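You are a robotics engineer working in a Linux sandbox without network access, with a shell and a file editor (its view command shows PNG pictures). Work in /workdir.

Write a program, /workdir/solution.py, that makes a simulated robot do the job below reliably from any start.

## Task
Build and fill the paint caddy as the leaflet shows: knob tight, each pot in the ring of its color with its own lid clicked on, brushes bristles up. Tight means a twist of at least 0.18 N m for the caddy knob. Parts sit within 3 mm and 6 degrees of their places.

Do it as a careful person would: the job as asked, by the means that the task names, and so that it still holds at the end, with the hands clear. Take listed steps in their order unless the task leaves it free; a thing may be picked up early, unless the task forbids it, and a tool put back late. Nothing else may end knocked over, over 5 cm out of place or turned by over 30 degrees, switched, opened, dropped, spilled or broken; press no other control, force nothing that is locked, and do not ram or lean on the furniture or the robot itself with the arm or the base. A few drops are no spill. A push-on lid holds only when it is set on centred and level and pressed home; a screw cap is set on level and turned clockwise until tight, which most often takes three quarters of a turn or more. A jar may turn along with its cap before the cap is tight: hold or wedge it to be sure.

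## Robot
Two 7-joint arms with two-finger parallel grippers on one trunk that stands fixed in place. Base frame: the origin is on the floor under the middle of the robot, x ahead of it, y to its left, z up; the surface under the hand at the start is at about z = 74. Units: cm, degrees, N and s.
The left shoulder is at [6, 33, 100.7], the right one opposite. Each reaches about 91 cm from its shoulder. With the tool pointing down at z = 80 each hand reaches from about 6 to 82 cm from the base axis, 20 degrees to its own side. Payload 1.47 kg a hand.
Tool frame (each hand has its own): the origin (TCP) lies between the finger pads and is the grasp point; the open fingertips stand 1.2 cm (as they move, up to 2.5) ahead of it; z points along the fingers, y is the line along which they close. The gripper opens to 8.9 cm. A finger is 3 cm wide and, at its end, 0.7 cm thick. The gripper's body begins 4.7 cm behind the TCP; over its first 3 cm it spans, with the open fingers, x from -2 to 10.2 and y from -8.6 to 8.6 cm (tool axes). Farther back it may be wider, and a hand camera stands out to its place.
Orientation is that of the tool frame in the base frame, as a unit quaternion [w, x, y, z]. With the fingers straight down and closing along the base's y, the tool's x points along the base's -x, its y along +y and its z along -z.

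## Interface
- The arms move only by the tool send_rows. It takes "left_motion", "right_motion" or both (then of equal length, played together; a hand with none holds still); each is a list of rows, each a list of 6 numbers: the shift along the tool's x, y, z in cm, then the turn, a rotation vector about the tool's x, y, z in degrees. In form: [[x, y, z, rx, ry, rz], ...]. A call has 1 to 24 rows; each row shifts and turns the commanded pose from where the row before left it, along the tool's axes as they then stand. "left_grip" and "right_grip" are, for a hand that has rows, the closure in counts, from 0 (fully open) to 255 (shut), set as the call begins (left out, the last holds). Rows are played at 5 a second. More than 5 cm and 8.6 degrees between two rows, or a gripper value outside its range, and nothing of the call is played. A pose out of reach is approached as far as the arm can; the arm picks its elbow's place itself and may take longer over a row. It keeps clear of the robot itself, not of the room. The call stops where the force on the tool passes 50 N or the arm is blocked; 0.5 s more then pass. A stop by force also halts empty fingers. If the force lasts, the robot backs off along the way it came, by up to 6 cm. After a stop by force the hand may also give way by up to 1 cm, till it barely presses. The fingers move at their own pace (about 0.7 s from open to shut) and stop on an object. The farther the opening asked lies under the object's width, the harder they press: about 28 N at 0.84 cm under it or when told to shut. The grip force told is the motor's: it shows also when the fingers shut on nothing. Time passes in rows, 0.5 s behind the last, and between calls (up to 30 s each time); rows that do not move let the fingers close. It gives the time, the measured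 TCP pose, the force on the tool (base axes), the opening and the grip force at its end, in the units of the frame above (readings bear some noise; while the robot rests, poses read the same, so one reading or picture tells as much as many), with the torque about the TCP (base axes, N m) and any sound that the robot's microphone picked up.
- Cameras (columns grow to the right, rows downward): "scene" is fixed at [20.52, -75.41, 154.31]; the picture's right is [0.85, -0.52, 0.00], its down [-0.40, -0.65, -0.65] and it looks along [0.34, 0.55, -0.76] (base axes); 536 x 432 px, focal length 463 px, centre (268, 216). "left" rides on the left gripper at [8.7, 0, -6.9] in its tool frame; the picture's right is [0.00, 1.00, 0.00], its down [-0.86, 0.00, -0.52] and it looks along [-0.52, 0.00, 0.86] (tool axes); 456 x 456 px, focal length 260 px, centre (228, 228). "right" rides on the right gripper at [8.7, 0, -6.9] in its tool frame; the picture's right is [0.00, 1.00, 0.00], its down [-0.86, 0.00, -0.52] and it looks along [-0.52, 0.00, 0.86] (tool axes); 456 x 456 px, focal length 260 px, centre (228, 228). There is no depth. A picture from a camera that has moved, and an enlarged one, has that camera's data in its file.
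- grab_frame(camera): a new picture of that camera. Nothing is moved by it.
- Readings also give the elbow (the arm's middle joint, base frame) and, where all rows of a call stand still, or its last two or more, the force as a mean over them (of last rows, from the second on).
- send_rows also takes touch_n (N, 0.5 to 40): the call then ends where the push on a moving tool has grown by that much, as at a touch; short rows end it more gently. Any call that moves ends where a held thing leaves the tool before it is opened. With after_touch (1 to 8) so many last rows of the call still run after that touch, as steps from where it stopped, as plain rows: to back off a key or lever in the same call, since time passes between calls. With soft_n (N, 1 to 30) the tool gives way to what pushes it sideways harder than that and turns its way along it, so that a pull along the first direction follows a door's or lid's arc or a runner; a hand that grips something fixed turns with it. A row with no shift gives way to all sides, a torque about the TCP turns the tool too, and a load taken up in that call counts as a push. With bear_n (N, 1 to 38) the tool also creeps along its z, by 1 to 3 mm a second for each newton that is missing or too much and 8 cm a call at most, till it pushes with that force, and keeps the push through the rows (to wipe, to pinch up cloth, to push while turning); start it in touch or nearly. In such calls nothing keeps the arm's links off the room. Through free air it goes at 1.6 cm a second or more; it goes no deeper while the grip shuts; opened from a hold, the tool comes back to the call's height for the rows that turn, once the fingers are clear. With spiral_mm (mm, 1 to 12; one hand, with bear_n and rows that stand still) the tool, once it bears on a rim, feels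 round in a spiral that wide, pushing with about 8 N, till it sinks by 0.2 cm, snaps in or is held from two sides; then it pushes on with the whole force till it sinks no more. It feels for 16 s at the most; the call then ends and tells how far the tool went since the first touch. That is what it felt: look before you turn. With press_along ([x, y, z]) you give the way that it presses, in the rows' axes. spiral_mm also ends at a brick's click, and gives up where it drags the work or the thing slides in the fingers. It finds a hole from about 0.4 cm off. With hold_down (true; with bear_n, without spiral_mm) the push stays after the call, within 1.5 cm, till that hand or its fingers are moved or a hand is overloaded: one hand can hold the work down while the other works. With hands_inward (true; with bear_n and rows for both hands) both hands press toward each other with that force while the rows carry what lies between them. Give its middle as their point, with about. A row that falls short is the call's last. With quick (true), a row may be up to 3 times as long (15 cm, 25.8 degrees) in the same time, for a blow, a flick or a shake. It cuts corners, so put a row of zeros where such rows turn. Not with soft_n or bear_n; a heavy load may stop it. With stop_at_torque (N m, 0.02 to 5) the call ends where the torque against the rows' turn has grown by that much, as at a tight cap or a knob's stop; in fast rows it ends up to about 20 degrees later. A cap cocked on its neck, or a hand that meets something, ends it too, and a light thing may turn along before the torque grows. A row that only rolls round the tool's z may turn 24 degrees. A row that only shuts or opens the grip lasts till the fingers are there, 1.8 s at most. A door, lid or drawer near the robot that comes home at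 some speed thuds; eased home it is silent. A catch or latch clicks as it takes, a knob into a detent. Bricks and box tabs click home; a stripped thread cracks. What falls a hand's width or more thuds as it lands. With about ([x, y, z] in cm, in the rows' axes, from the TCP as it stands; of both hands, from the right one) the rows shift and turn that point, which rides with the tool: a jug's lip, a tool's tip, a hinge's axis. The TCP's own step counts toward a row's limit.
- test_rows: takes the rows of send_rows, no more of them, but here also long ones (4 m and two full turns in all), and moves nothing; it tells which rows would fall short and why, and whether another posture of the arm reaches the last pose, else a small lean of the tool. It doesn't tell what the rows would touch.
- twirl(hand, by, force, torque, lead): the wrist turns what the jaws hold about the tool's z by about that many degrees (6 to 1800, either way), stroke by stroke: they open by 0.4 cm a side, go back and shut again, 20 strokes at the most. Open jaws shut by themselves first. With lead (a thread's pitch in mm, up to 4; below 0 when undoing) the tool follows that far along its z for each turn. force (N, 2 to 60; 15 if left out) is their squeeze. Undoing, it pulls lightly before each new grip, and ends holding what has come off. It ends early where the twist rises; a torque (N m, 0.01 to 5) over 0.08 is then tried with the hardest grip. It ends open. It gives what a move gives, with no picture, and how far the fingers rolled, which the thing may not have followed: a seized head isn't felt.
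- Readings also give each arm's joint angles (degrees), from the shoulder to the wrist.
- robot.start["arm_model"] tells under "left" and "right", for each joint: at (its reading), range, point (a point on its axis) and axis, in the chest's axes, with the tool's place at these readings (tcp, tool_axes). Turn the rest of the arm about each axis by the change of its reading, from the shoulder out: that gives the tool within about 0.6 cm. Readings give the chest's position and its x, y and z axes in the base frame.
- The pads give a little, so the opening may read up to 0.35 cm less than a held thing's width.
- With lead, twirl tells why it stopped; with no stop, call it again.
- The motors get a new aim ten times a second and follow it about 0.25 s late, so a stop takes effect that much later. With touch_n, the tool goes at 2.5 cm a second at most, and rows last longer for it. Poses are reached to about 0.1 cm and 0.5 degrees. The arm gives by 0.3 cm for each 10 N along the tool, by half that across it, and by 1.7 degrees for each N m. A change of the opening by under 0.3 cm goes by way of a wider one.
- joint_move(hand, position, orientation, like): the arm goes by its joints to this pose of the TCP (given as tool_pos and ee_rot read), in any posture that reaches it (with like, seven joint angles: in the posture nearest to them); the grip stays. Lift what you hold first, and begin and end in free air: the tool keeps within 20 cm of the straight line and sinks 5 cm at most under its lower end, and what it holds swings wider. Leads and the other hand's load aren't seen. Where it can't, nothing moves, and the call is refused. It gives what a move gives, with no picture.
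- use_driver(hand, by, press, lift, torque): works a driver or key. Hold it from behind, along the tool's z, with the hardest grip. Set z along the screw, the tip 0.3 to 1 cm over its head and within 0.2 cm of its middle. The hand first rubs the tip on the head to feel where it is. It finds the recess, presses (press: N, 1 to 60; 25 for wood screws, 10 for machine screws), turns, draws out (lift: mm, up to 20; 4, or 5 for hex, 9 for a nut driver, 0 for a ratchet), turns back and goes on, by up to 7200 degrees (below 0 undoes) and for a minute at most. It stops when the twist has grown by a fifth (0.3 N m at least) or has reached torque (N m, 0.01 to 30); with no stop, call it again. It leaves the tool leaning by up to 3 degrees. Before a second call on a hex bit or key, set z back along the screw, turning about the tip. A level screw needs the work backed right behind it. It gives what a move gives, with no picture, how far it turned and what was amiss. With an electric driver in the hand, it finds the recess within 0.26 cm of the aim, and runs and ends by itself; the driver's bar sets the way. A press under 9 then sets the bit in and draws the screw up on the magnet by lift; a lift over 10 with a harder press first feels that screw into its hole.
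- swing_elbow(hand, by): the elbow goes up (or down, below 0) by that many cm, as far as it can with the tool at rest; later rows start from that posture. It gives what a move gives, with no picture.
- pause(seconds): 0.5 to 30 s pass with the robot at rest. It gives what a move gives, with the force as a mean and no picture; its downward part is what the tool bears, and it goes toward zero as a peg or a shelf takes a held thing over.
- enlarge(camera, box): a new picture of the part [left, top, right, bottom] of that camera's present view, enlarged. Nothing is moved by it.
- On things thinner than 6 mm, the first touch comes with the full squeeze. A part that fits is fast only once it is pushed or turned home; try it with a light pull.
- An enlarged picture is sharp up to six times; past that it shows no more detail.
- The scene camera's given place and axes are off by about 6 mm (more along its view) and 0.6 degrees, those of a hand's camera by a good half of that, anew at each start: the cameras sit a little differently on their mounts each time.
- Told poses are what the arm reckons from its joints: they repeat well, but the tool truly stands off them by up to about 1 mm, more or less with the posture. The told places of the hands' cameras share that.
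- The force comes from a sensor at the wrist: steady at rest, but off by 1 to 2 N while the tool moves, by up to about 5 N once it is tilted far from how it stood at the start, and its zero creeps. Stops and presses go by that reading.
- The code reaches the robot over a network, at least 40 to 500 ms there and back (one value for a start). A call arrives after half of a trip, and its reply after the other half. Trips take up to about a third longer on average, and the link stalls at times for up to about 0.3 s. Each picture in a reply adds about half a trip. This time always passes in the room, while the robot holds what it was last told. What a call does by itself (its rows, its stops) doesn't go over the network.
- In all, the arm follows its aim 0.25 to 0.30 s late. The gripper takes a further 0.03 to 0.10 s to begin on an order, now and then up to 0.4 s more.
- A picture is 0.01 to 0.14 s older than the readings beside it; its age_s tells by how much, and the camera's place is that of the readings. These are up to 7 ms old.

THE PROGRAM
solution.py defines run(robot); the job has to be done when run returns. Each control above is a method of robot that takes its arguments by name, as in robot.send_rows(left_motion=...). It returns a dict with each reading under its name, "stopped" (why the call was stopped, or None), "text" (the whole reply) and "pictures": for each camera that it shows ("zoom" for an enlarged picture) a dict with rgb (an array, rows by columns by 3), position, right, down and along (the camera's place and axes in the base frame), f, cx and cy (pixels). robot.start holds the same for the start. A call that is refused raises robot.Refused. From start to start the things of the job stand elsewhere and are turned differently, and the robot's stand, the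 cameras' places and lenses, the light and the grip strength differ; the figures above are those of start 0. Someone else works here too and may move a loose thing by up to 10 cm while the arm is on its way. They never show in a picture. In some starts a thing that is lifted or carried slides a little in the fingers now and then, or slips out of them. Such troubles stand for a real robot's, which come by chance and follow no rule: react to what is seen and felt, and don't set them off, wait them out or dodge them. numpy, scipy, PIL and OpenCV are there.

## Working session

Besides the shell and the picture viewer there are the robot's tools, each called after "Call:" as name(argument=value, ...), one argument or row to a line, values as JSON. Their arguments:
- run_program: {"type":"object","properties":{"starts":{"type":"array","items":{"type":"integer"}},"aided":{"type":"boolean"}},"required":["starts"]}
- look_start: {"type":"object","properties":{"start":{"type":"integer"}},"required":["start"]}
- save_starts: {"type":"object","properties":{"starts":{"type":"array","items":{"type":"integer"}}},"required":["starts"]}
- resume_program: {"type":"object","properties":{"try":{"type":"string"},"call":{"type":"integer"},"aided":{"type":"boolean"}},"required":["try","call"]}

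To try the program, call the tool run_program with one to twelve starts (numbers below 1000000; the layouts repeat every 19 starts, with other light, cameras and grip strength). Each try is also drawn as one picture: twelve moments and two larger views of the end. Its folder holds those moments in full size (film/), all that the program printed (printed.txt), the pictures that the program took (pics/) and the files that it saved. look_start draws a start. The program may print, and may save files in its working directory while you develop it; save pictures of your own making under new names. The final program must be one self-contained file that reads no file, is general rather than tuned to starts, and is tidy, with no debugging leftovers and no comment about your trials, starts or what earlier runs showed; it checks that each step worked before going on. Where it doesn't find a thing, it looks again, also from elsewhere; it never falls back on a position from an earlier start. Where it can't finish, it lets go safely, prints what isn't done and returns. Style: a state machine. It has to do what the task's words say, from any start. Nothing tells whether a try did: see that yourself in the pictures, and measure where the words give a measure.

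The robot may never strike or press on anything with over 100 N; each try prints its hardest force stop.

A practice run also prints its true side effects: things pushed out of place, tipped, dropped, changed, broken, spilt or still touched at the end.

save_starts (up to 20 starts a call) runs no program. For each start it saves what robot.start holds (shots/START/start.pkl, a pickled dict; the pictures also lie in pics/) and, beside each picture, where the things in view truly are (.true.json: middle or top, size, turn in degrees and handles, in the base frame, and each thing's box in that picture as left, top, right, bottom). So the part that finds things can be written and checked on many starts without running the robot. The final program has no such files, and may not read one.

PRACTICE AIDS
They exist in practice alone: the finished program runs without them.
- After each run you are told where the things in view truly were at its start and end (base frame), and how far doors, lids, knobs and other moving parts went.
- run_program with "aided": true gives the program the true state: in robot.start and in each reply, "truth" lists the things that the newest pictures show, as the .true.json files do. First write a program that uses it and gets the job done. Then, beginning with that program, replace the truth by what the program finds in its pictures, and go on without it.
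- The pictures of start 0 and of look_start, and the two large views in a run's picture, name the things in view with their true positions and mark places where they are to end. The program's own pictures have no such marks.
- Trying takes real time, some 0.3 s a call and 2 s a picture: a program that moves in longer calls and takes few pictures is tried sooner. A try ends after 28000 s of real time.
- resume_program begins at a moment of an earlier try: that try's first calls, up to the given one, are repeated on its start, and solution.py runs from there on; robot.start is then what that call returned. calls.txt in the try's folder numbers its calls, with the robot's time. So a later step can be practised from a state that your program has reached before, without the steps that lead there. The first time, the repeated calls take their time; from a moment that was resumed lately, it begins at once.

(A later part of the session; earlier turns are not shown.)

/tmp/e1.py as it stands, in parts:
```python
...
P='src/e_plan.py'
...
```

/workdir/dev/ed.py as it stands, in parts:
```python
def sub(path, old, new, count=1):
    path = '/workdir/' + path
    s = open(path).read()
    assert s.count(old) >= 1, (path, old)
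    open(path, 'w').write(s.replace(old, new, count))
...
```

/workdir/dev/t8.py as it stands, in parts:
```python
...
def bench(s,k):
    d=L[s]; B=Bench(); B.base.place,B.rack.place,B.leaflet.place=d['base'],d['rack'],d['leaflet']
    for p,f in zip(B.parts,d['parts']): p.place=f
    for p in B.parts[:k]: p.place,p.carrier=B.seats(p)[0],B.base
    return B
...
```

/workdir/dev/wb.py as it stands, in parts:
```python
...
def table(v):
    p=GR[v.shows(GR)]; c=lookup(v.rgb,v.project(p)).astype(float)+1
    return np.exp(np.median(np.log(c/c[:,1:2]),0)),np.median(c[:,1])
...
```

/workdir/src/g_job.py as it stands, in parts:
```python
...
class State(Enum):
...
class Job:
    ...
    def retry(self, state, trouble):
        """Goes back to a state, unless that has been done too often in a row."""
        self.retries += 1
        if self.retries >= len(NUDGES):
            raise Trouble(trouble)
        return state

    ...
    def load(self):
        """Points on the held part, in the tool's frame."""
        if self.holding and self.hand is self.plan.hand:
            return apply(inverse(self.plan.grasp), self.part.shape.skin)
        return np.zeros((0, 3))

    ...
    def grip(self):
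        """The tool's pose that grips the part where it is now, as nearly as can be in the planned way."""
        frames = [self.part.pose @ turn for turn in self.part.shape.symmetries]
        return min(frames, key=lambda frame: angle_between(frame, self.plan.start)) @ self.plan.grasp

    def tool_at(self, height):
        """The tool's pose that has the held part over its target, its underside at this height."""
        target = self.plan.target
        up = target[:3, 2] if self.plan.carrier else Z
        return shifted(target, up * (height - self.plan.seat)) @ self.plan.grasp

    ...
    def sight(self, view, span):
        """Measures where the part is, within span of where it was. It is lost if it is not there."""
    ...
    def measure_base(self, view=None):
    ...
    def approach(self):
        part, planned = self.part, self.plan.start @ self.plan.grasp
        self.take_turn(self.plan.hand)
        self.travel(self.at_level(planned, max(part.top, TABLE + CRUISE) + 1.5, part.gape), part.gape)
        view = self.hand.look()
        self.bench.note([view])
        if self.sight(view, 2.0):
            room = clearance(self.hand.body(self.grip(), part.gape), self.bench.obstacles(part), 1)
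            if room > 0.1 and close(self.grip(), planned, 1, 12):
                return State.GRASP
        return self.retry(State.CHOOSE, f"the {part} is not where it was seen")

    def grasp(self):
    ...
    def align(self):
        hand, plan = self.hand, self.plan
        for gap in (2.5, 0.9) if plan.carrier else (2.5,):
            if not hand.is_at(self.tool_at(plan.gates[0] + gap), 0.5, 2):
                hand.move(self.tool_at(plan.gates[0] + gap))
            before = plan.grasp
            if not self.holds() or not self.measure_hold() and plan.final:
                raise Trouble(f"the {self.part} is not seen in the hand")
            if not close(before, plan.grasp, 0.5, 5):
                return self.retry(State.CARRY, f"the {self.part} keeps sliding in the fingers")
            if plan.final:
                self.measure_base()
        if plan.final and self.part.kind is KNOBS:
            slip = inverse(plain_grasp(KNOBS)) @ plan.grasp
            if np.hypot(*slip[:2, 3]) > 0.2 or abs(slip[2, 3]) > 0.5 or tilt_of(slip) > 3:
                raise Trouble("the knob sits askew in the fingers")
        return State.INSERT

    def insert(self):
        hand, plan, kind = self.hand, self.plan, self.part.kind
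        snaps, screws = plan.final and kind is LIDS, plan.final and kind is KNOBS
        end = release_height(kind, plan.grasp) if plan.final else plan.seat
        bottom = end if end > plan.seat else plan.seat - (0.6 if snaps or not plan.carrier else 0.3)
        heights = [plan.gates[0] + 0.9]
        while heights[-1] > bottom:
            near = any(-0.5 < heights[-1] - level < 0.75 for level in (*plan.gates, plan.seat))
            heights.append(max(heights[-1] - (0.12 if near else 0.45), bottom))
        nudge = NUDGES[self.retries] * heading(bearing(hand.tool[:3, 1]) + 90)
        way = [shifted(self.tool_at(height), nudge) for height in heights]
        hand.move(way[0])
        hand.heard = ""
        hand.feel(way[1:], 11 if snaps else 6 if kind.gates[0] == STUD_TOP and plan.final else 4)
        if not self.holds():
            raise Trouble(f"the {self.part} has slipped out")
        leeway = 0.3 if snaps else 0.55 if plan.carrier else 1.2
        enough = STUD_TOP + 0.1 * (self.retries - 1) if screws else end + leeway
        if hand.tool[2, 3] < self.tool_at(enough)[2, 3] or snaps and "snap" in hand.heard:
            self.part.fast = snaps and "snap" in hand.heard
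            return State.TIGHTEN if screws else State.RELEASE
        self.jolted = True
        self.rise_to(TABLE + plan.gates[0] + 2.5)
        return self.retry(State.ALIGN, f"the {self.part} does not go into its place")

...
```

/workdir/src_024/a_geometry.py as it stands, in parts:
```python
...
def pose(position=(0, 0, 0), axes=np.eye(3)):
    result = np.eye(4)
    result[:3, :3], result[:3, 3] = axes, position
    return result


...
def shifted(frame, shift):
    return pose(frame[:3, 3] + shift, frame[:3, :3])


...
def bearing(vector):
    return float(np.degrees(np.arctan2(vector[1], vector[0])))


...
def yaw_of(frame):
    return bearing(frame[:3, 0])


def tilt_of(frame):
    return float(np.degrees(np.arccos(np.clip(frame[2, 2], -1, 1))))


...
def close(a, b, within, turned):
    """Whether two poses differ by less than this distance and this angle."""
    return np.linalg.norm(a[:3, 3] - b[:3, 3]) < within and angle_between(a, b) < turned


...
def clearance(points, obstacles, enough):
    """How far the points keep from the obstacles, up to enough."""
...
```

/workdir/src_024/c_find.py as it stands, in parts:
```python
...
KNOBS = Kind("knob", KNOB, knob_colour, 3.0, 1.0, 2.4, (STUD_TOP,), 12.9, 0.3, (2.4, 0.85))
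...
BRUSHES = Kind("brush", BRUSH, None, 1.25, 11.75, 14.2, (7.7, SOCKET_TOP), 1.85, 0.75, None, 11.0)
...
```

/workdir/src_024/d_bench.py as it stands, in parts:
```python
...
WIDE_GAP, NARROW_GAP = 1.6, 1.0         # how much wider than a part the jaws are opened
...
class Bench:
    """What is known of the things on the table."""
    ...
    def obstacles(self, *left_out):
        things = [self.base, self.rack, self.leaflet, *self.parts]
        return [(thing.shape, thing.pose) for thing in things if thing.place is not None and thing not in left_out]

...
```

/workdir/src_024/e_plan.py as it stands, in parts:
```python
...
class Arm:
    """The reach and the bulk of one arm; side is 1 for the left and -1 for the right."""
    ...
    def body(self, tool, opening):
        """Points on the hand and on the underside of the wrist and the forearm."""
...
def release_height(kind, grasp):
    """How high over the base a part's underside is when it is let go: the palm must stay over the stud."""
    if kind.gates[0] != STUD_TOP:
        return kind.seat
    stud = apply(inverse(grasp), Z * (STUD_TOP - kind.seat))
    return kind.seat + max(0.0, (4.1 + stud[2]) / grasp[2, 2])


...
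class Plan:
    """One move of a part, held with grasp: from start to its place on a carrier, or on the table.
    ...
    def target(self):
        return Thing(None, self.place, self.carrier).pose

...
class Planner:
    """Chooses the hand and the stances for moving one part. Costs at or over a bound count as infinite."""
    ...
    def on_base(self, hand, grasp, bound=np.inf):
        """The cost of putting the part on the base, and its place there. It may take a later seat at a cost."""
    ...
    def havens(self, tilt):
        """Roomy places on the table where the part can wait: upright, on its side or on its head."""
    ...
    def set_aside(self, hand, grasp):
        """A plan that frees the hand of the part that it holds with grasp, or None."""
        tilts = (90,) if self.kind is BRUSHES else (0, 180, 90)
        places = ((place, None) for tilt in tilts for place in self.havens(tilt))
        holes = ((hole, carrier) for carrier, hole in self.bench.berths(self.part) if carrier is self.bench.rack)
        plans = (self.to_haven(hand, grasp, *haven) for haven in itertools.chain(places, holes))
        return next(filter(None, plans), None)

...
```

```bash
cd /workdir && cat src/e_plan.py
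```

```text
# ------------------------------------------------------------------------------------ planning

CRUISE = 7.5                            # the least height over the table on the way
MEETING = 30.0                          # the height over the table at which the hands meet
RAKE = 7.0                              # how far a part is drawn out of a tight spot
EASY = 6.0                              # a plan of this cost is good enough


class Arm:
    """The reach and the bulk of one arm; side is 1 for the left and -1 for the right."""
    FLANGE, WRIST_OFFSET, WRIST_RADIUS = 24.7, 7.6, 4.7
    UPPER_ARM, FOREARM, ELBOW_CRANK, STRETCH = 29.77, 35.1, 12.7, 64.8

    def __init__(self, side):
        self.side, self.shoulder = side, np.array([6.0, 33.0 * side, 100.7])

    def wrist(self, tool):
        """Where the wrist is, and by how much the camera is rolled from pointing away from the shoulder."""
        roll = bearing((tool[:3, 3] - self.shoulder) @ tool[:3, :3])
        return apply(tool, -self.WRIST_OFFSET * heading(roll) - self.FLANGE * Z), roll

    def bend(self, tool, wrist):
        """By how much the hand is bent from the forearm, and how far round from the downward way."""
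        out = wrist - self.shoulder
        span, level = np.linalg.norm(out), heading(bearing(out))
        cosine = (self.FOREARM ** 2 + span ** 2 - self.UPPER_ARM ** 2) / (2 * self.FOREARM * span)
        dip = np.arccos(min(cosine, 1)) + np.radians(self.ELBOW_CRANK) - np.arcsin(out[2] / span)
        ahead, down = np.cos(dip) * level - np.sin(dip) * Z, -np.sin(dip) * level - np.cos(dip) * Z
        along, under, aside = tool[:3, 2] @ np.column_stack([ahead, down, heading(bearing(out) + 90)])
        return bearing((along, np.hypot(under, aside))), abs(bearing((under, aside)))

    def strain(self, tool):
        """0 for an easy pose, growing towards the arm's limits and infinite beyond them."""
        wrist, roll = self.wrist(tool)
        span, across = np.linalg.norm(wrist - self.shoulder), -self.side * tool[1, 3]
        if not 24 < span < self.STRETCH - 0.4 or abs(roll) > 152 or across > 28:
            return np.inf
        bend, twist = self.bend(tool, wrist)
        if bend < 4 or twist > 115:
            return np.inf
        return (1.5 / (self.STRETCH - span) + max(35 - span, 0) / 4 + (roll / 150) ** 4 + max(across, 0) / 25
                + max(18 - bend, 0) / 7)

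    def drawn_in(self, tool):
        """The pose, shifted on its level towards the shoulder as far as is needed to reach it."""
        out = self.wrist(tool)[0] - self.shoulder
        excess = np.hypot(*out[:2]) - np.sqrt(max((self.STRETCH - 0.5) ** 2 - out[2] ** 2, 0))
        return shifted(tool, -excess * heading(bearing(out))) if excess > 0 else tool

    def body(self, tool, opening):
        """Points on the hand and on the underside of the wrist and the forearm."""
        wrist, roll = self.wrist(tool)
        under = wrist - self.WRIST_RADIUS * Z
        corners = [apply(tool, -4.4 * heading(roll) - 16.5 * Z), wrist + self.WRIST_RADIUS * tool[:3, 2],
                   under, under + 0.4 * (self.shoulder - wrist) + 5.5 * Z]
        profile = np.vstack([np.linspace(a, b, count) for a, b, count in zip(corners, corners[1:], (5, 3, 18))])
        across = np.outer(np.linspace(-10, 10, 15), heading(bearing(self.shoulder - wrist) + 90))
        return np.vstack([apply(tool, gripper_skin(round(opening, 1))), *(profile[:, None] + across)])

    def sweep(self, start, goal, vias, height):
        """Poses on one level from over start to over goal. The camera never swings past the shoulder."""
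        ends = []
        for tool in (start, goal):
            yaw = bearing(tool[:3, 1]) + 90
            lean = bearing((-tool[2, 2], tool[:3, 2] @ heading(yaw)))
            ends.append(np.array([wrap(yaw - bearing(tool[:3, 3] - self.shoulder)), lean]))
        corners = np.array([start[:2, 3], *vias, goal[:2, 3]])
        marks = np.cumsum(np.r_[0, np.linalg.norm(np.diff(corners, axis=0), axis=1) + 1e-6])
        poses = []
        for share in spread(0, 1, 1 / max(marks[-1] / 2.5, *abs(ends[1] - ends[0]) / 6, 1)):
            position = np.array([*(np.interp(share * marks[-1], marks, column) for column in corners.T), height])
            roll, lean = ends[0] + share * (ends[1] - ends[0])
            poses.append(self.drawn_in(pose(position, attitude(bearing(position - self.shoulder) + roll, lean))))
        return poses

    def route(self, start, goal, opening, obstacles, load=np.zeros((0, 3))):
        """A short and roomy way in three legs (up, over, down), or None. load is points in the tool's frame."""
        def room_along(poses):
            points = [np.vstack([self.body(tool, opening), apply(tool, load)]) for tool in poses]
            return clearance(np.vstack(points), obstacles, 3.5)

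        def column(end, height):
            rises = np.linspace(0, height - end[2, 3], 2 + int(abs(height - end[2, 3]) / 2.5))
            return [self.drawn_in(shifted(end, Z * rise)) for rise in rises[1:-1]]

        hang = max(-(np.vstack([gripper_skin(round(opening, 1)), load]) @ tool[2, :3]).min() for tool in (start, goal))
        lowest = TABLE + CRUISE + hang
        heights = [*(lowest + np.arange(0, 28, 2.5)), *(z for z in (start[2, 3], goal[2, 3]) if z > lowest)]
        rings = [[end[:2, 3] + 11 * heading(angle)[:2] for angle in range(0, 360, 45)] for end in (start, goal)]
        detours = [[]] + [[via] for via in rings[0] + rings[1]] + [list(pair) for pair in itertools.product(*rings)]
        ways = []
        for vias, height in itertools.product(detours, heights):
            length = np.linalg.norm(np.diff([start[:2, 3], *vias, goal[:2, 3]], axis=0), axis=1).sum()
            climb = abs(height - start[2, 3]) + abs(height - goal[2, 3]) + 0.3 * height
            ways.append((length + 6 * len(vias) + climb, vias, height))
        best, least = None, np.inf
        for length, vias, height in sorted(ways, key=lambda way: way[0]):
            if length >= least:
                break
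            over, up, down = self.sweep(start, goal, vias, height), column(start, height), column(goal, height)
            slanted = [tool for leg, end in ((up, start), (down, goal)) for tool in leg if apart(tool, end) > 0.2]
            easy = [self.strain(tool) < np.inf for tool in over]
            reached = all(easy[1:]) or self.strain(start) == np.inf and easy[-1] and easy == sorted(easy)
            if reached and (not slanted or room_along(slanted) > 0.15):
                room = room_along(over)
                if room > 0.7 and length + 8 * (3.5 / room - 1) < least:
                    best, least = (up + over[:1], over[1:], down[::-1] + [goal]), length + 8 * (3.5 / room - 1)
        return best


def grasps_from_above(kind):
    """Pairs of a cost and the tool's pose in the frame of a part, the plainest grasp first."""
    leans = (0, 10, -10, 15, 17.5, 20, -20, 22.5, 25, 30, -30, 35, 40, -40, 45, 50)
    grasps, slide_cost = [], 1 if kind in (POTS, BRUSHES) else 4
    for lean, slide in [*itertools.product(leans, [0]), *itertools.product(leans[:3], (0.6, -0.6))]:
        slope, depth, side = np.tan(np.radians(abs(lean))), (kind.high - kind.low) / 2, 1 if lean >= 0 else -1
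        overlap = -depth * slope, min(depth / max(slope, 1e-9), 3.0 * np.hypot(1, slope) - depth * slope)
        lowest_corner, axes = np.array([slide - side * np.mean(overlap), 0, kind.low]), attitude(0, lean)
        tool = pose(lowest_corner - axes @ (-side * 1.5, 0, fingertip(kind.width)), axes)
        grasps.append((abs(lean) / 20 + slide_cost * abs(slide), tool))
    return sorted(grasps, key=lambda grasp: grasp[0])


def grasps_from_aside(kind):
    """Grasps for a part that lies on its side. By the slanting ones it can be stood up."""
    grasps, length = [], kind.shape.height
    deep = min(kind.width / 2 - 0.18, max(1.0, 4 - length))
    leans = (45, 50, 55, -35, -40, -45, -50, -55, 60, 75, -75, 89, -89)
    shares = (0.55, 0.72, 0.4, 0.25, 0.85, 0.1) if kind is BRUSHES else (0.55, 0.72, 0.4)
    options = [*itertools.product([deep], leans, shares)]
    options += itertools.product([0.4], leans[-5:], (0.55, 0.9) if kind is not BRUSHES else ())
    for depth, lean, share in options:
        side, sine, slope = np.sign(lean), np.sin(np.radians(abs(lean))), np.tan(np.radians(abs(lean)))
        covered = min(depth * slope, 3 / sine - depth / slope) - depth / slope
        along, axes = max(share * length + covered / 2, 3 * sine + 0.25), attitude(0, lean)
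        cost = 1 + abs(abs(lean) - 50) / 30 + 3 * abs(share - 0.55) + 4 * (depth < deep)
        grasps.append((cost, pose((side * depth, 0, along) - axes @ (side * 1.5, 0, fingertip(kind.width)), axes)))
    return grasps


def grasps_for(kind, frame):
    """The grasps that may suit a part as it stands or lies, the plainest first."""
    tilt, grasps = tilt_of(frame), []
    if tilt < 60 or kind is HOLDERS and tilt <= 120:
        grasps += grasps_from_above(kind)
    if tilt > 120 and kind.under:
        grasps += [(cost, kind.shape.flip @ grasp) for cost, grasp in grasps_from_above(kind.upturned)]
    elif tilt > 30 and kind is not HOLDERS:
        grasps += grasps_from_aside(kind)
    return sorted(grasps, key=lambda grasp: grasp[0])


def plain_grasp(kind):
    return grasps_from_above(kind)[0][1]


def pressing(point, axes):
    """The tool's pose with these axes whose shut fingers have their tips on point."""
    tips = gripper_skin(0.0) @ axes.T
    return pose(point - tips[tips[:, 2] < tips[:, 2].min() + 0.1].mean(0), axes)


def hanging(tool):
    """The pose with the fingers down from which a hand swings into a level pose."""
    return pose(tool[:3, 3] - 22 * tool[:3, 2], rot(90 * heading(bearing(tool[:3, 2]) + 90)) @ tool[:3, :3])


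def release_height(kind, grasp):
    """How high over the base a part's underside is when it is let go: the palm must stay over the stud."""
    if kind.gates[0] != STUD_TOP:
        return kind.seat
    stud = apply(inverse(grasp), Z * (STUD_TOP - kind.seat))
    return kind.seat + max(0.0, (4.1 + stud[2]) / grasp[2, 2])


@dataclass(eq=False)
class Plan:
    """One move of a part, held with grasp: from start to its place on a carrier, or on the table.

    Without a place it goes to the other hand, which turns it the right way up.
    """
    cost: float
    part: Part
    hand: Arm
    grasp: np.ndarray
    start: np.ndarray = None
    place: np.ndarray = None
    carrier: Thing = None

    @property
    def target(self):
        return Thing(None, self.place, self.carrier).pose

    @property
    def final(self):
        return self.carrier is not None and self.carrier.shape is BASE

    @property
    def seat(self):
        """The height over the table at which the part's underside ends."""
        return 0.0 if self.carrier is None else self.place[2, 3]

    @property
    def gates(self):
        """The heights at which it meets something on its way there."""
        return self.part.kind.gates if self.final else (0.0 if self.carrier is None else RACK_TOP,)


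class Planner:
    """Chooses the hand and the stances for moving one part. Costs at or over a bound count as infinite."""

    def __init__(self, bench, hands, part):
        self.bench, self.hands, self.part, self.kind = bench, hands, part, part.kind
        self.obstacles = bench.obstacles(part)

    def stance(self, hand, grasp, frame, opening, rise, bound=np.inf):
        """The cost of holding the part in frame, with reach to lift it straight by rise, and its best turn."""
        nearby = [(shape, f) for shape, f in self.obstacles if apart(f, frame) < shape.radius + 12]
        face = apply(frame, circle(self.kind.high, self.kind.width / 2))
        options = []
        for turn in self.part.shape.symmetries:
            tool = frame @ turn @ grasp
            if abs(tool[2, 1]) < 0.3 and tool[2, 2] < -0.45:
                shunned = sum(3 * np.exp(-angle_between(bad, tool) / 25)
                              for bad in self.part.setbacks if apart(bad, tool) < 6)
                strain = hand.strain(tool) + 0.5 * hand.strain(shifted(tool, Z * rise))
                options.append((strain + shunned + 10 * abs(tool[2, 1]), tool, turn))
        best = np.inf, None
        for strain, tool, turn in sorted(options, key=lambda option: option[0]):
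            if strain >= min(bound, best[0]):
                break
            body = hand.body(tool, opening)
            room = clearance(body, self.obstacles, 2.0)
            if room > 0.15 and body[:, 2].min() > TABLE + 0.08:
                eye, hidden = (tool @ CAMERA)[:3, 3] + 3 * Z, np.zeros(len(face), bool)
                for shape, f in nearby:
                    hidden |= shape.hides(apply(inverse(f), face), apply(inverse(f), eye), 0)
                cost = strain + (2.0 / room - 1) + 4 * hidden.mean()
                if cost < min(bound, best[0]):
                    best = cost, turn
        return best

    def at(self, hand, grasp, frame, bound=np.inf):
        """The cost of taking the part from frame or setting it there, and frame turned to suit the hand."""
        cost, turn = self.stance(hand, grasp, frame, self.part.gape, 6.0 if self.kind is BRUSHES else 3.0, bound)
        return cost, None if turn is None else frame @ turn

    def on_base(self, hand, grasp, bound=np.inf):
        """The cost of putting the part on the base, and its place there. It may take a later seat at a cost."""
        height, best = release_height(self.kind, grasp), (np.inf, None)
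        opening, rise = self.kind.width + NARROW_GAP, self.kind.gates[0] + 4.0 - height
        for rank, seat in enumerate(self.bench.seats(self.part)):
            frame = shifted(self.bench.base.pose @ seat, Z * (height - self.kind.seat))
            cost, turn = self.stance(hand, grasp, frame, opening, rise, min(bound, best[0]) - 8 * rank)
            if turn is not None:
                best = cost + 8 * rank, seat @ turn
        return best

    def direct(self, frame):
        """The best plan that takes the part from frame straight to its seat, or None."""
        best, bound = None, np.inf
        grasps = [(0.0, plain_grasp(KNOBS))] if self.kind is KNOBS else grasps_for(self.kind, frame)
        for (cost, grasp), hand in itertools.product(grasps, self.hands):
            pick_cost, start = self.at(hand, grasp, frame, bound - cost)
            if start is not None:
                seat_cost, seat = self.on_base(hand, grasp, bound - cost - pick_cost)
                if seat is not None:
                    bound = cost + pick_cost + seat_cost
                    best = Plan(bound, self.part, hand, grasp, start, seat, self.bench.base)
        return best

    def havens(self, tilt):
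        """Roomy places on the table where the part can wait: upright, on its side or on its head."""
        shape, lying = self.part.shape, tilt == 90
        spots = [standing(x, y) for x in np.arange(37, 59, 3.0) for y in np.arange(-45, 46, 3.0)]
        spots.sort(key=lambda spot: 0.07 * apart(spot, standing(46, 0))
                   - clearance(spot[None, :3, 3], self.obstacles, 9 + 4 * lying))
        places = []
        for spot in spots:
            if len(places) < 4 and all(apart(spot, other) > 8 for other in places):
                places.append(spot)
        resting = pose(axes=rot(Y * tilt)) @ pose(-shape.middle)
        resting = shifted(resting, -Z * apply(resting, shape.skin)[:, 2].min()) if tilt else np.eye(4)
        yaws = (45, 135, 225, 315) if lying else (0,)
        places = [spot @ standing(0, 0, yaw, 0) @ resting for spot in places for yaw in yaws]
        return [place for place in places if clearance(apply(place, shape.skin), self.obstacles, 2) > 1]

    def to_haven(self, hand, grasp, place, carrier=None, bound=np.inf):
        frame = Thing(None, place, carrier).pose
        cost, turned = self.at(hand, grasp, frame, bound)
        if turned is None:
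            return None
        return Plan(cost, self.part, hand, grasp, None, place @ inverse(frame) @ turned, carrier)

    def picks(self, frame):
        """The ways of taking the part from frame, as plans without a place, the easiest first."""
        plans = []
        for (cost, grasp), hand in itertools.product(grasps_for(self.kind, frame), self.hands):
            pick_cost, start = self.at(hand, grasp, frame)
            if start is not None:
                plans.append(Plan(cost + pick_cost, self.part, hand, grasp, start))
        return sorted(plans, key=lambda plan: plan.cost)

    def relay(self, frame, tilt, least_way=0.0):
        """The best plan that sets the part down where another hand or grasp can take it on, or None."""
        best, bound, picks = None, np.inf, self.picks(frame)
        for place in self.havens(tilt) if picks else ():
            if best and apart(best.place, place) > 8 + self.part.shape.height * bool(tilt):
                break
            onward = apart(place, frame) >= least_way and (
                self.direct(place) or tilt and self.kind is not BRUSHES and self.relay(place, 0))
            for pick in picks if onward else ():
                cost = pick.cost + onward.cost + 2
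                plan = cost < bound and self.to_haven(pick.hand, pick.grasp, place, bound=bound - cost)
                if plan:
                    bound = cost + plan.cost
                    best = replace(plan, cost=bound, start=pick.start)
        return best

    def meeting(self, giver, grasp):
        """The cost and both tools' poses for handing the part over: level, face to face and with crossed jaws."""
        taker, options = next(hand for hand in self.hands if hand is not giver), []
        for x, yaw in itertools.product((44, 49, 54, 59), (90, -90)):
            taking = pose((x, 0, TABLE + MEETING), attitude(90 * giver.side, 90))
            giving = taking @ inverse(plain_grasp(self.kind)) @ standing(0, 0, yaw, 0) @ grasp
            cost = sum(hand.strain(tool) + hand.strain(hanging(tool))
                       for hand, tool in ((giver, giving), (taker, taking)))
            if clearance(giver.body(giving, FULL_OPENING), self.obstacles, 3) > 2:
                options.append((cost, giving, taking))
        return min(options, key=lambda option: option[0], default=(np.inf, None, None))

    def turn_over(self, frame):
        """The best plan that takes the part from its head to the other hand, or None."""
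        plans = [replace(pick, cost=pick.cost + 0.3 * self.meeting(pick.hand, pick.grasp)[0])
                 for pick in self.picks(frame)]
        return min((plan for plan in plans if plan.cost < np.inf), key=lambda plan: plan.cost, default=None)

    def raking(self):
        """A plan that draws the part into the open under the shut fingertips, or None."""
        frame, shape = self.part.pose, self.part.shape
        skin, shares = apply(frame, shape.skin), (0, 0.15, 0.3, 0.5, 0.75, 1)
        ways = [(np.array([clearance(skin + share * way, self.obstacles, 5) for share in shares]), way)
                for way in (RAKE * heading(angle) for angle in range(0, 360, 20))]
        ways = [(5 - rooms.mean(), way) for rooms, way in ways
                if rooms.min() > min(rooms[0], 0.3) - 0.3 and rooms[-1] > 1.5]
        spots = apply(frame, np.outer((0.5, 0.3, 0.7, 0.1, 0.85)[:5 if self.kind is BRUSHES else 1], Z * shape.height))
        best, bound = None, np.inf
        for (cost, way), spot, hand in itertools.product(sorted(ways, key=lambda way: way[0])[:4], spots, self.hands):
            top = skin[np.hypot(*(skin - spot)[:, :2].T) < 1.6, 2].max(initial=spot[2])
            for yaw, lean in itertools.product(range(0, 360, 30), (0, 20, -20)):
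                tool = pressing(np.array([*spot[:2], top]), attitude(yaw, lean))
                stroke = [shifted(tool, share * way - 0.3 * Z) for share in (0, 0.3, 0.6, 1)]
                total = 2 * cost + abs(lean) / 20 + hand.strain(shifted(tool, Z * 3)) + hand.strain(stroke[-1])
                if total < bound and all(clearance(hand.body(each, 0.0), self.obstacles, 1) > 0.2 for each in stroke):
                    best, bound = Plan(total, self.part, hand, inverse(frame) @ tool, frame, shifted(frame, way)), total
        return best

    def set_aside(self, hand, grasp):
        """A plan that frees the hand of the part that it holds with grasp, or None."""
        tilts = (90,) if self.kind is BRUSHES else (0, 180, 90)
        places = ((place, None) for tilt in tilts for place in self.havens(tilt))
        holes = ((hole, carrier) for carrier, hole in self.bench.berths(self.part) if carrier is self.bench.rack)
        plans = (self.to_haven(hand, grasp, *haven) for haven in itertools.chain(places, holes))
        return next(filter(None, plans), None)

    def best(self):
        """The best plan for the part, or None. One that is hemmed in as it lies is taken to open ground first."""
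        frame, slender = self.part.pose, self.kind is BRUSHES
        if self.part.on_head:
            return self.turn_over(frame)
        plans = [self.direct(frame)]
        if plans[0] is None or plans[0].cost > EASY and not slender:
            plans.append(self.relay(frame, 90 * slender))
        if not any(plans) and self.part.fallen and not slender:
            plans.append(self.relay(frame, 90))
        return min(filter(None, plans), key=lambda plan: plan.cost, default=None)


def next_plan(bench, hands, parts):
    """A plan for one of these parts. Fallen ones come first, then those whose seats are hardest to reach."""
    def urgency(part):
        seat = bench.base.pose @ bench.seats(part)[0]
        return part.fallen, min(apart(seat, pose(hand.shoulder)) for hand in hands) - 0.01 * apart(seat, part.pose)

    plans = []
    for part in sorted(parts, key=urgency, reverse=True):
        plans.append(Planner(bench, hands, part).best())
        if plans[-1] and (plans[-1].cost <= EASY or part.fallen):
            return plans[-1]
    return min(filter(None, plans), key=lambda plan: plan.cost + 1.5 * plans.index(plan), default=None)


def clearing_plan(bench, hands, part):
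    """A plan that takes a near neighbour out of the way of a part, or None."""
    points = apply(part.pose, part.shape.skin)
    gaps = {other: gaps_to(points, other.shape, other.pose).min()
            for other in bench.loose() if other is not part and other.place is not None}
    neighbours = sorted((other for other, gap in gaps.items() if gap < 9), key=gaps.get)
    return next(filter(None, (Planner(bench, hands, other).relay(other.pose, 0, 8.0) for other in neighbours)), None)
```

```bash
cd /workdir && cat dev/v.py; OMP_NUM_THREADS=1 python3 dev/v.py 027_start129 470 472 475 480 488 497
```

```text
exec(open('/workdir/dev/lib.py').read())
r=Run(sys.argv[1]); ims=[r.show(int(n)) for n in sys.argv[2:]]
sheet(ims,cols=min(len(ims),3))
```

View /tmp/a.png

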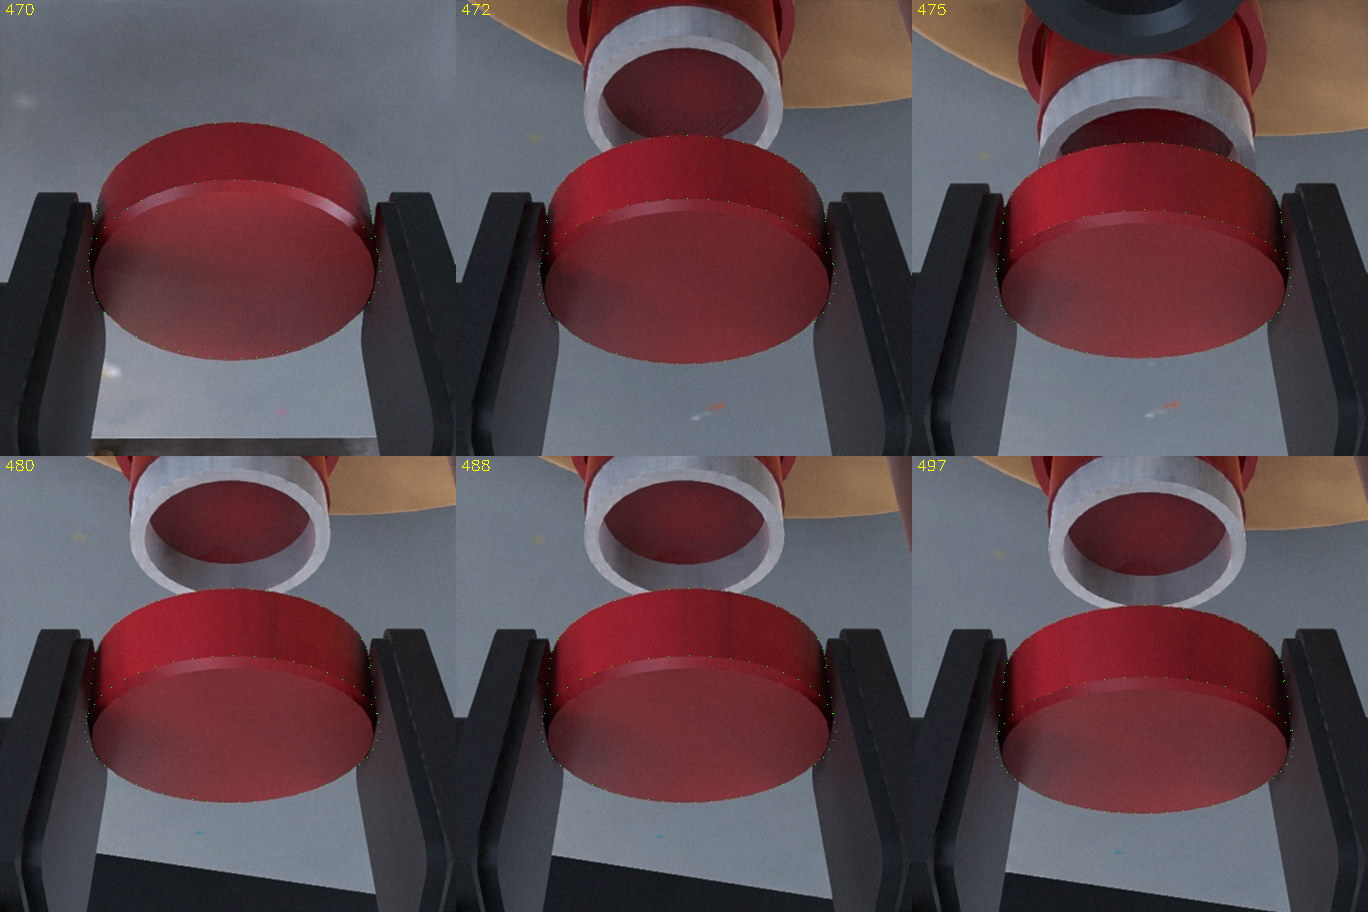

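```bash
cd /workdir && cat dev/lib.py | head -70; sed -n 80,140p dev/z_debug.py
```

```text
import glob,pickle,json,sys,time,os
for _f in sorted(glob.glob('/workdir/src/[a-y]_*.py')): exec(compile(open(_f).read(),_f,'exec'))
np.set_printoptions(precision=2,suppress=True,linewidth=200)
def logviews(run,err=None):
    out={}
    for d in pickle.load(open(f'/workdir/runs/{run}/log.pkl','rb')):
        if d['cam']=='scene': continue
        out[d['name']]=View(d,d['st'][d['cam']+'_opening'],np.zeros(6) if err is None else np.array(err[d['cam']]))
        out[d['name']].hand=d['cam']
    return out
def truth(s):
    T={};n=0;seen=set()
    for f in glob.glob(f'/workdir/shots/{s%19}/pics/*.true.json'):
        for t in json.load(open(f))['things']:
            k=t['name']
            if k=='chubby brush':
                if tuple(t['centre']) in seen: continue
                seen.add(tuple(t['centre'])); k=f'brush {n}'; n+=1
            T[k]=standing(*t['centre'][:2],t['yaw'],t['foot_top_z'][0])
    return T
def overlay(v,items,k=1,others=(),mask=False):
    im=cv2.resize(v.rgb,None,fx=k,fy=k,interpolation=cv2.INTER_CUBIC).copy()
    if mask:
        m=cv2.resize(v.free,None,fx=k,fy=k,interpolation=cv2.INTER_NEAREST)<.5; im[m]=im[m]//2+np.array([60,0,60],np.uint8)
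    for it in items:
        shape,fr=it[:2]
        P,_,_=edges_of(v,shape,fr,others)
        if not len(P): continue
        for u in (v.project(P)+.5)*k-.5:
            c,r=int(round(u[0])),int(round(u[1]))
            if 0<=c<im.shape[1]-1 and 0<=r<im.shape[0]-1: im[r:r+(2 if k>1 else 1),c:c+(2 if k>1 else 1)]=(0,255,0)
        if len(it)>2:
            u=v.project(fr[:3,3])*k; cv2.putText(im,it[2],(int(u[0])+8,int(u[1])-10),0,.4,(255,255,0),1)
    return im
def sheet(ims,out='/tmp/a.png',cols=4):
    ims=list(ims)
    while len(ims)%cols: ims.append(0*ims[0])
    cv2.imwrite(out,np.vstack([np.hstack(ims[i:i+cols]) for i in range(0,len(ims),cols)])[:,:,::-1])
WB=int(os.environ.get('WB',1))
def start_pic(folder,hand):
    j=json.load(open(f'{folder}/000_{hand}.json')); j['rgb']=cv2.imread(f'{folder}/000_{hand}.png')[:,:,::-1]; return j
class Run:
    def __init__(s,name):
        s.name=name; s.d=pickle.load(open(f'/workdir/runs/{name}/log.pkl','rb'))
        s.files=sorted((f for f in glob.glob(f'/workdir/runs/{name}/pics/*.png') if 'scene' not in f and '/000_' not in f),key=lambda f:int(os.path.basename(f).split('_')[0]))
        assert len(s.files)==len(s.d['views']),(len(s.files),len(s.d['views']))
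    def view(s,n):
        f=s.files[sorted(s.d['views']).index(n)]; m=s.d['views'][n]; t=m['told']
        pic=dict(rgb=cv2.imread(f)[:,:,::-1],f=m['f'],cx=m['centre'][0]+.5,cy=m['centre'][1]+.5,position=t[:3,3],right=t[:3,0],down=t[:3,1],along=t[:3,2])
        return View(pic,m['opening'],m['mount'],m['gains'] if 'gains' in m else s.gains(m['hand']) if WB else np.ones(3))
    def gains(s,h):
        if not hasattr(s,'_g'): s._g={k:white_balance(View(start_pic(f'/workdir/runs/{s.name}/pics',k),8.89,np.zeros(6),np.ones(3))) for k in('left','right')}
        return s._g[h]
    def fits(s,n): return [f for f in s.d['fits'] if f['n']==n]
    def show(s,n,k=1):
        v=s.view(n); im=overlay(v,[(globals()[f['shape']],f['pose']) for f in s.fits(n)[-1:]],k,[(globals()[a],b) for f in s.fits(n)[-1:] for a,b in f['others']])
        cv2.putText(im,str(n),(4,14),0,.5,(255,255,0),1); return im
    _log(f'      fit {_names.get(id(part.shape))} pic#{views[0].n} s{m.support:.2f} v{m.seen:.2f} at', (part.pose @ m.pose)[:3, 3], 'shift', m.pose[:3, 3], 'turn', turn_of(m.pose), 'tilt', round(tilt_of(m.pose), 1))
    for v in views: _D.setdefault('fits', []).append(dict(n=v.n, shape=_names.get(id(part.shape)), frame=part.pose, pose=part.pose @ m.pose, others=[(_names.get(id(s)), f) for s, f in self.bench.obstacles(part)]))
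    return m
Job.seat_match = _seat2
_lsq = least_squares
def least_squares(*a):
    r = _lsq(*a); _log('      mount cost', round(r.cost, 1), len(r.fun)); return r
_fb = Finder.best
_fi = Finder.__init__
def _fi2(self, views, kind, colour, *a):
    _fi(self, views, kind, colour, *a); self.colour = colour
def _fb2(self, berths, hunches):
    c = _time.process_time(); r = _fb(self, berths, hunches); views = self.views
    _D.setdefault('fallen', []).append(dict(ns=[v.n for v in views], shape=_names[id(self.shape)], colour=self.colour, around=self.around, reach=self.reach, berths=berths, others=[(_names.get(id(s)), f) for s, f in self.others], hunches=hunches, result=r))
    _log('      fallen', [v.n for v in views], None if r is None else (apply(r, self.shape.middle), round(tilt_of(r)), round(self.merit(support(views, self.shape, r, self.others)), 2)), 'cpu', round(_time.process_time() - c, 1))
    return r
Finder.best, Finder.__init__ = _fb2, _fi2
_look = Hand.look
def _look2(self, points=None, box=None):
    v = _look(self, points, box); v.n = _D['pic']
    _D.setdefault('views', {})[v.n] = dict(hand=self.name, told=v.told, f=v.f, centre=v.centre, opening=v.opening, mount=self.mount_error, gains=self.gains)
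    return v
Hand.look = _look2
_hold = Job.measure_hold
def _hold2(self, first=False):
    g = self.plan.grasp; _D['quiet'] = True; r = _hold(self, first); _D['quiet'] = False; a, b = inverse(g), inverse(self.plan.grasp)
    _log(f'      hold: pic#{_D["pic"]}', _D['opts'], 'origin in tool', b[:3, 3], 'change', b[:3, 3] - a[:3, 3], 'turn', turn_of(b @ inverse(a)), r)
    tool = _D['views'][_D['pic']]['told'] @ inverse(CAMERA)
    _D.setdefault('fits', []).append(dict(n=_D['pic'], shape=_names[id(self.part.shape)], frame=tool @ a, pose=tool @ b, hold=first, others=[(_names.get(id(s)), f) for s, f in self.bench.obstacles()]))
    return r
_likeliest = likeliest
def likeliest(options):
    _D['opts'] = 's ' + '/'.join(f'{m.support:.2f}' for _, m in options); return _likeliest(options)
Job.measure_hold = _hold2
_setback = Job.setback
def _setback2(self, trouble):
    _log('TROUBLE', trouble, '|', self.hand.reply['text'][-400:].replace('\n', ' | '))
    self.robot.grab_frame(camera='scene'); _log('  scene pic', self.robot.n); _truth_of(self.part)
    return _setback(self, trouble)
Job.setback = _setback2
def run(robot):
    j = _D['job'] = Job(_Robot(robot))
    try:
        if 'MAIN' in globals(): MAIN(j)
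        else: j.run()
    except Exception:
        _log(_tb.format_exc()); print(_tb.format_exc()[-900:])
    finally:
        _pk.dump({k: _D.get(k) for k in ('states', 'fits', 'views', 'truth', 'fallen')}, open('log.pkl', 'wb'))
```

```bash
cd /workdir && cat > dev/c1.py <<'EOF'
exec(open('/workdir/dev/lib.py').read())
# clearance of the hand at every INSERT of the given runs, with the grasp as measured
def restore(s):
    b=Bench(); T=[b.base,b.rack,b.leaflet]+b.parts; th=lambda i: None if i is None else T[i]
    for t,(pl,c) in zip(T,s['things']): t.place,t.carrier=pl,th(c)
    for t,e in zip(b.parts,s['extra']): vars(t).update(e)
    arms=[Arm(1),Arm(-1)]
    plan=Plan(**dict(s['plan'],part=th(s['plan']['part']),hand=arms[s['plan']['hand']],carrier=th(s['plan']['carrier']))) if s['plan'] else None
    return b,arms,plan
if __name__=='__main__':
  allr=[]
  for run in sys.argv[2:]:
    d=pickle.load(open(f'/workdir/runs/{os.path.basename(run)}/log.pkl','rb')); st=d['states']
    for i,(n,name,s) in enumerate(st):
        if name=='INSERT':
            b,arms,plan=restore(s)
            if not plan.final: continue
            kind=plan.part.kind; h=release_height(kind,plan.grasp)
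            tool=shifted(plan.target,plan.target[:3,2]*(h-plan.seat))@plan.grasp
            room=clearance(plan.hand.body(tool,kind.width+NARROW_GAP),b.obstacles(plan.part),2)
            nxt=st[i+1][1] if i+1<len(st) else ''
            allr.append(room)
            if room<float(sys.argv[1]): print(os.path.basename(run),n,plan.part,'room',round(room,2),'->',nxt,'lean',round(bearing((-plan.grasp[2,2],plan.grasp[0,2]))))
  print(len(allr),np.percentile(allr,[1,5,10,25,50]))
EOF
OMP_NUM_THREADS=1 python3 dev/c1.py 0.25 runs/027_start* runs/024_start* runs/023_start*
```

```text
027_start129 476 red lid room 0.01 -> ALIGN lean -16
027_start129 484 red lid room 0.01 -> ALIGN lean -16
027_start129 492 red lid room 0.01 -> ALIGN lean -16
027_start129 501 red lid room -0.38 ->  lean -17
629 [0.42 0.62 0.65 0.72 0.83]
```

```bash
cd /workdir && cp -r src src_027 && cat dev/ed.py && python3 - <<'EOF'
exec(open('/workdir/dev/ed.py').read())
sub('g_job', '''    def tool_at(self, height):''', '''    def has_room(self, tool, opening):
        return clearance(self.hand.body(tool, opening), self.bench.obstacles(self.part), 1) > 0.1

    def tool_at(self, height):''')
sub('g_job', '''        if self.sight(view, 2.0):
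            room = clearance(self.hand.body(self.grip(), part.gape), self.bench.obstacles(part), 1)
            if room > 0.1 and close(self.grip(), planned, 1, 12):
                return State.GRASP
''', '''        if self.sight(view, 2.0) and self.has_room(self.grip(), part.gape) and close(self.grip(), planned, 1, 12):
            return State.GRASP
''')
sub('g_job', '''        hand, plan = self.hand, self.plan
        for gap in (2.5, 0.9) if plan.carrier else (2.5,):''', '''        hand, plan, kind = self.hand, self.plan, self.part.kind
        for gap in (2.5, 0.9) if plan.carrier else (2.5,):''')
sub('g_job', '''            if plan.final:
                self.measure_base()
        if plan.final and self.part.kind is KNOBS:''', '''            if plan.final:
                self.measure_base()
                if not self.has_room(self.tool_at(release_height(kind, plan.grasp)), kind.width + NARROW_GAP):
                    return self.retry(State.CARRY, f"the hand has no room to put the {self.part} in")
        if plan.final and kind is KNOBS:''')
sub('e_plan', '''        """A plan that frees the hand of the part that it holds with grasp, or None."""
        tilts = (90,) if self.kind is BRUSHES else (0, 180, 90)
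        places = ((place, None) for tilt in tilts for place in self.havens(tilt))
''', '''        """A plan that frees the hand of the part that it holds with grasp, or None.

        Where the fingers stand out under the part, it is let go just over the table.
        """
        tilts = (90,) if self.kind is BRUSHES else (0, 180, 90)
        places = ((shifted(place, Z * gap), None)
                  for tilt in tilts for gap in (0.0, 0.5, 1.0) for place in self.havens(tilt))
''')
EOF
cat > dev/c2.py <<'EOF'
exec(open('/workdir/dev/c1.py').read().split("if __name__")[0])
st=pickle.load(open('/workdir/runs/027_start129/log.pkl','rb'))['states']
for n,name,s in st:
    if name=='INSERT' and n>470:
        b,arms,plan=restore(s); P=Planner(b,arms,plan.part); t=time.time()
        c,seat=P.on_base(plan.hand,plan.grasp)
        print(n,'old yaw',yaw_of(plan.target),'new',c,seat is not None and yaw_of(b.base.pose@seat))
        p=P.set_aside(plan.hand,plan.grasp); print('   aside',p and (p.place[:3,3],tilt_of(p.place)),round(time.time()-t,1))
EOF
OMP_NUM_THREADS=1 python3 dev/c2.py
```

```text
def sub(path, old, new, count=1):
    path = '/workdir/' + path
    s = open(path).read()
    assert s.count(old) >= 1, (path, old)
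    open(path, 'w').write(s.replace(old, new, count))
def between(path, start, end, new):
    """Replaces from the first 'start' up to (not including) the next 'end' (None: end of file)."""
    path = '/workdir/' + path
    s = open(path).read()
    a = s.index(start); b = len(s) if end is None else s.index(end, a + len(start))
    open(path, 'w').write(s[:a] + new + s[b:])
476 old yaw 23.31182188949354 new 2.4217590831568403 158.31182196864057
   aside None 0.3
484 old yaw 23.364202397538985 new 2.4225874258247853 158.3642025516752
   aside None 0.3
492 old yaw 23.352620378437585 new 2.4222898778898587 158.35262080188318
   aside None 0.3
501 old yaw 23.35412714049725 new 2.5711160138705105 158.35412693992785
   aside None 0.3Traceback (most recent call last):
  File "<stdin>", line 2, in <module>
  File "<string>", line 3, in sub
FileNotFoundError: [Errno 2] No such file or directory: '/workdir/g_job'
```

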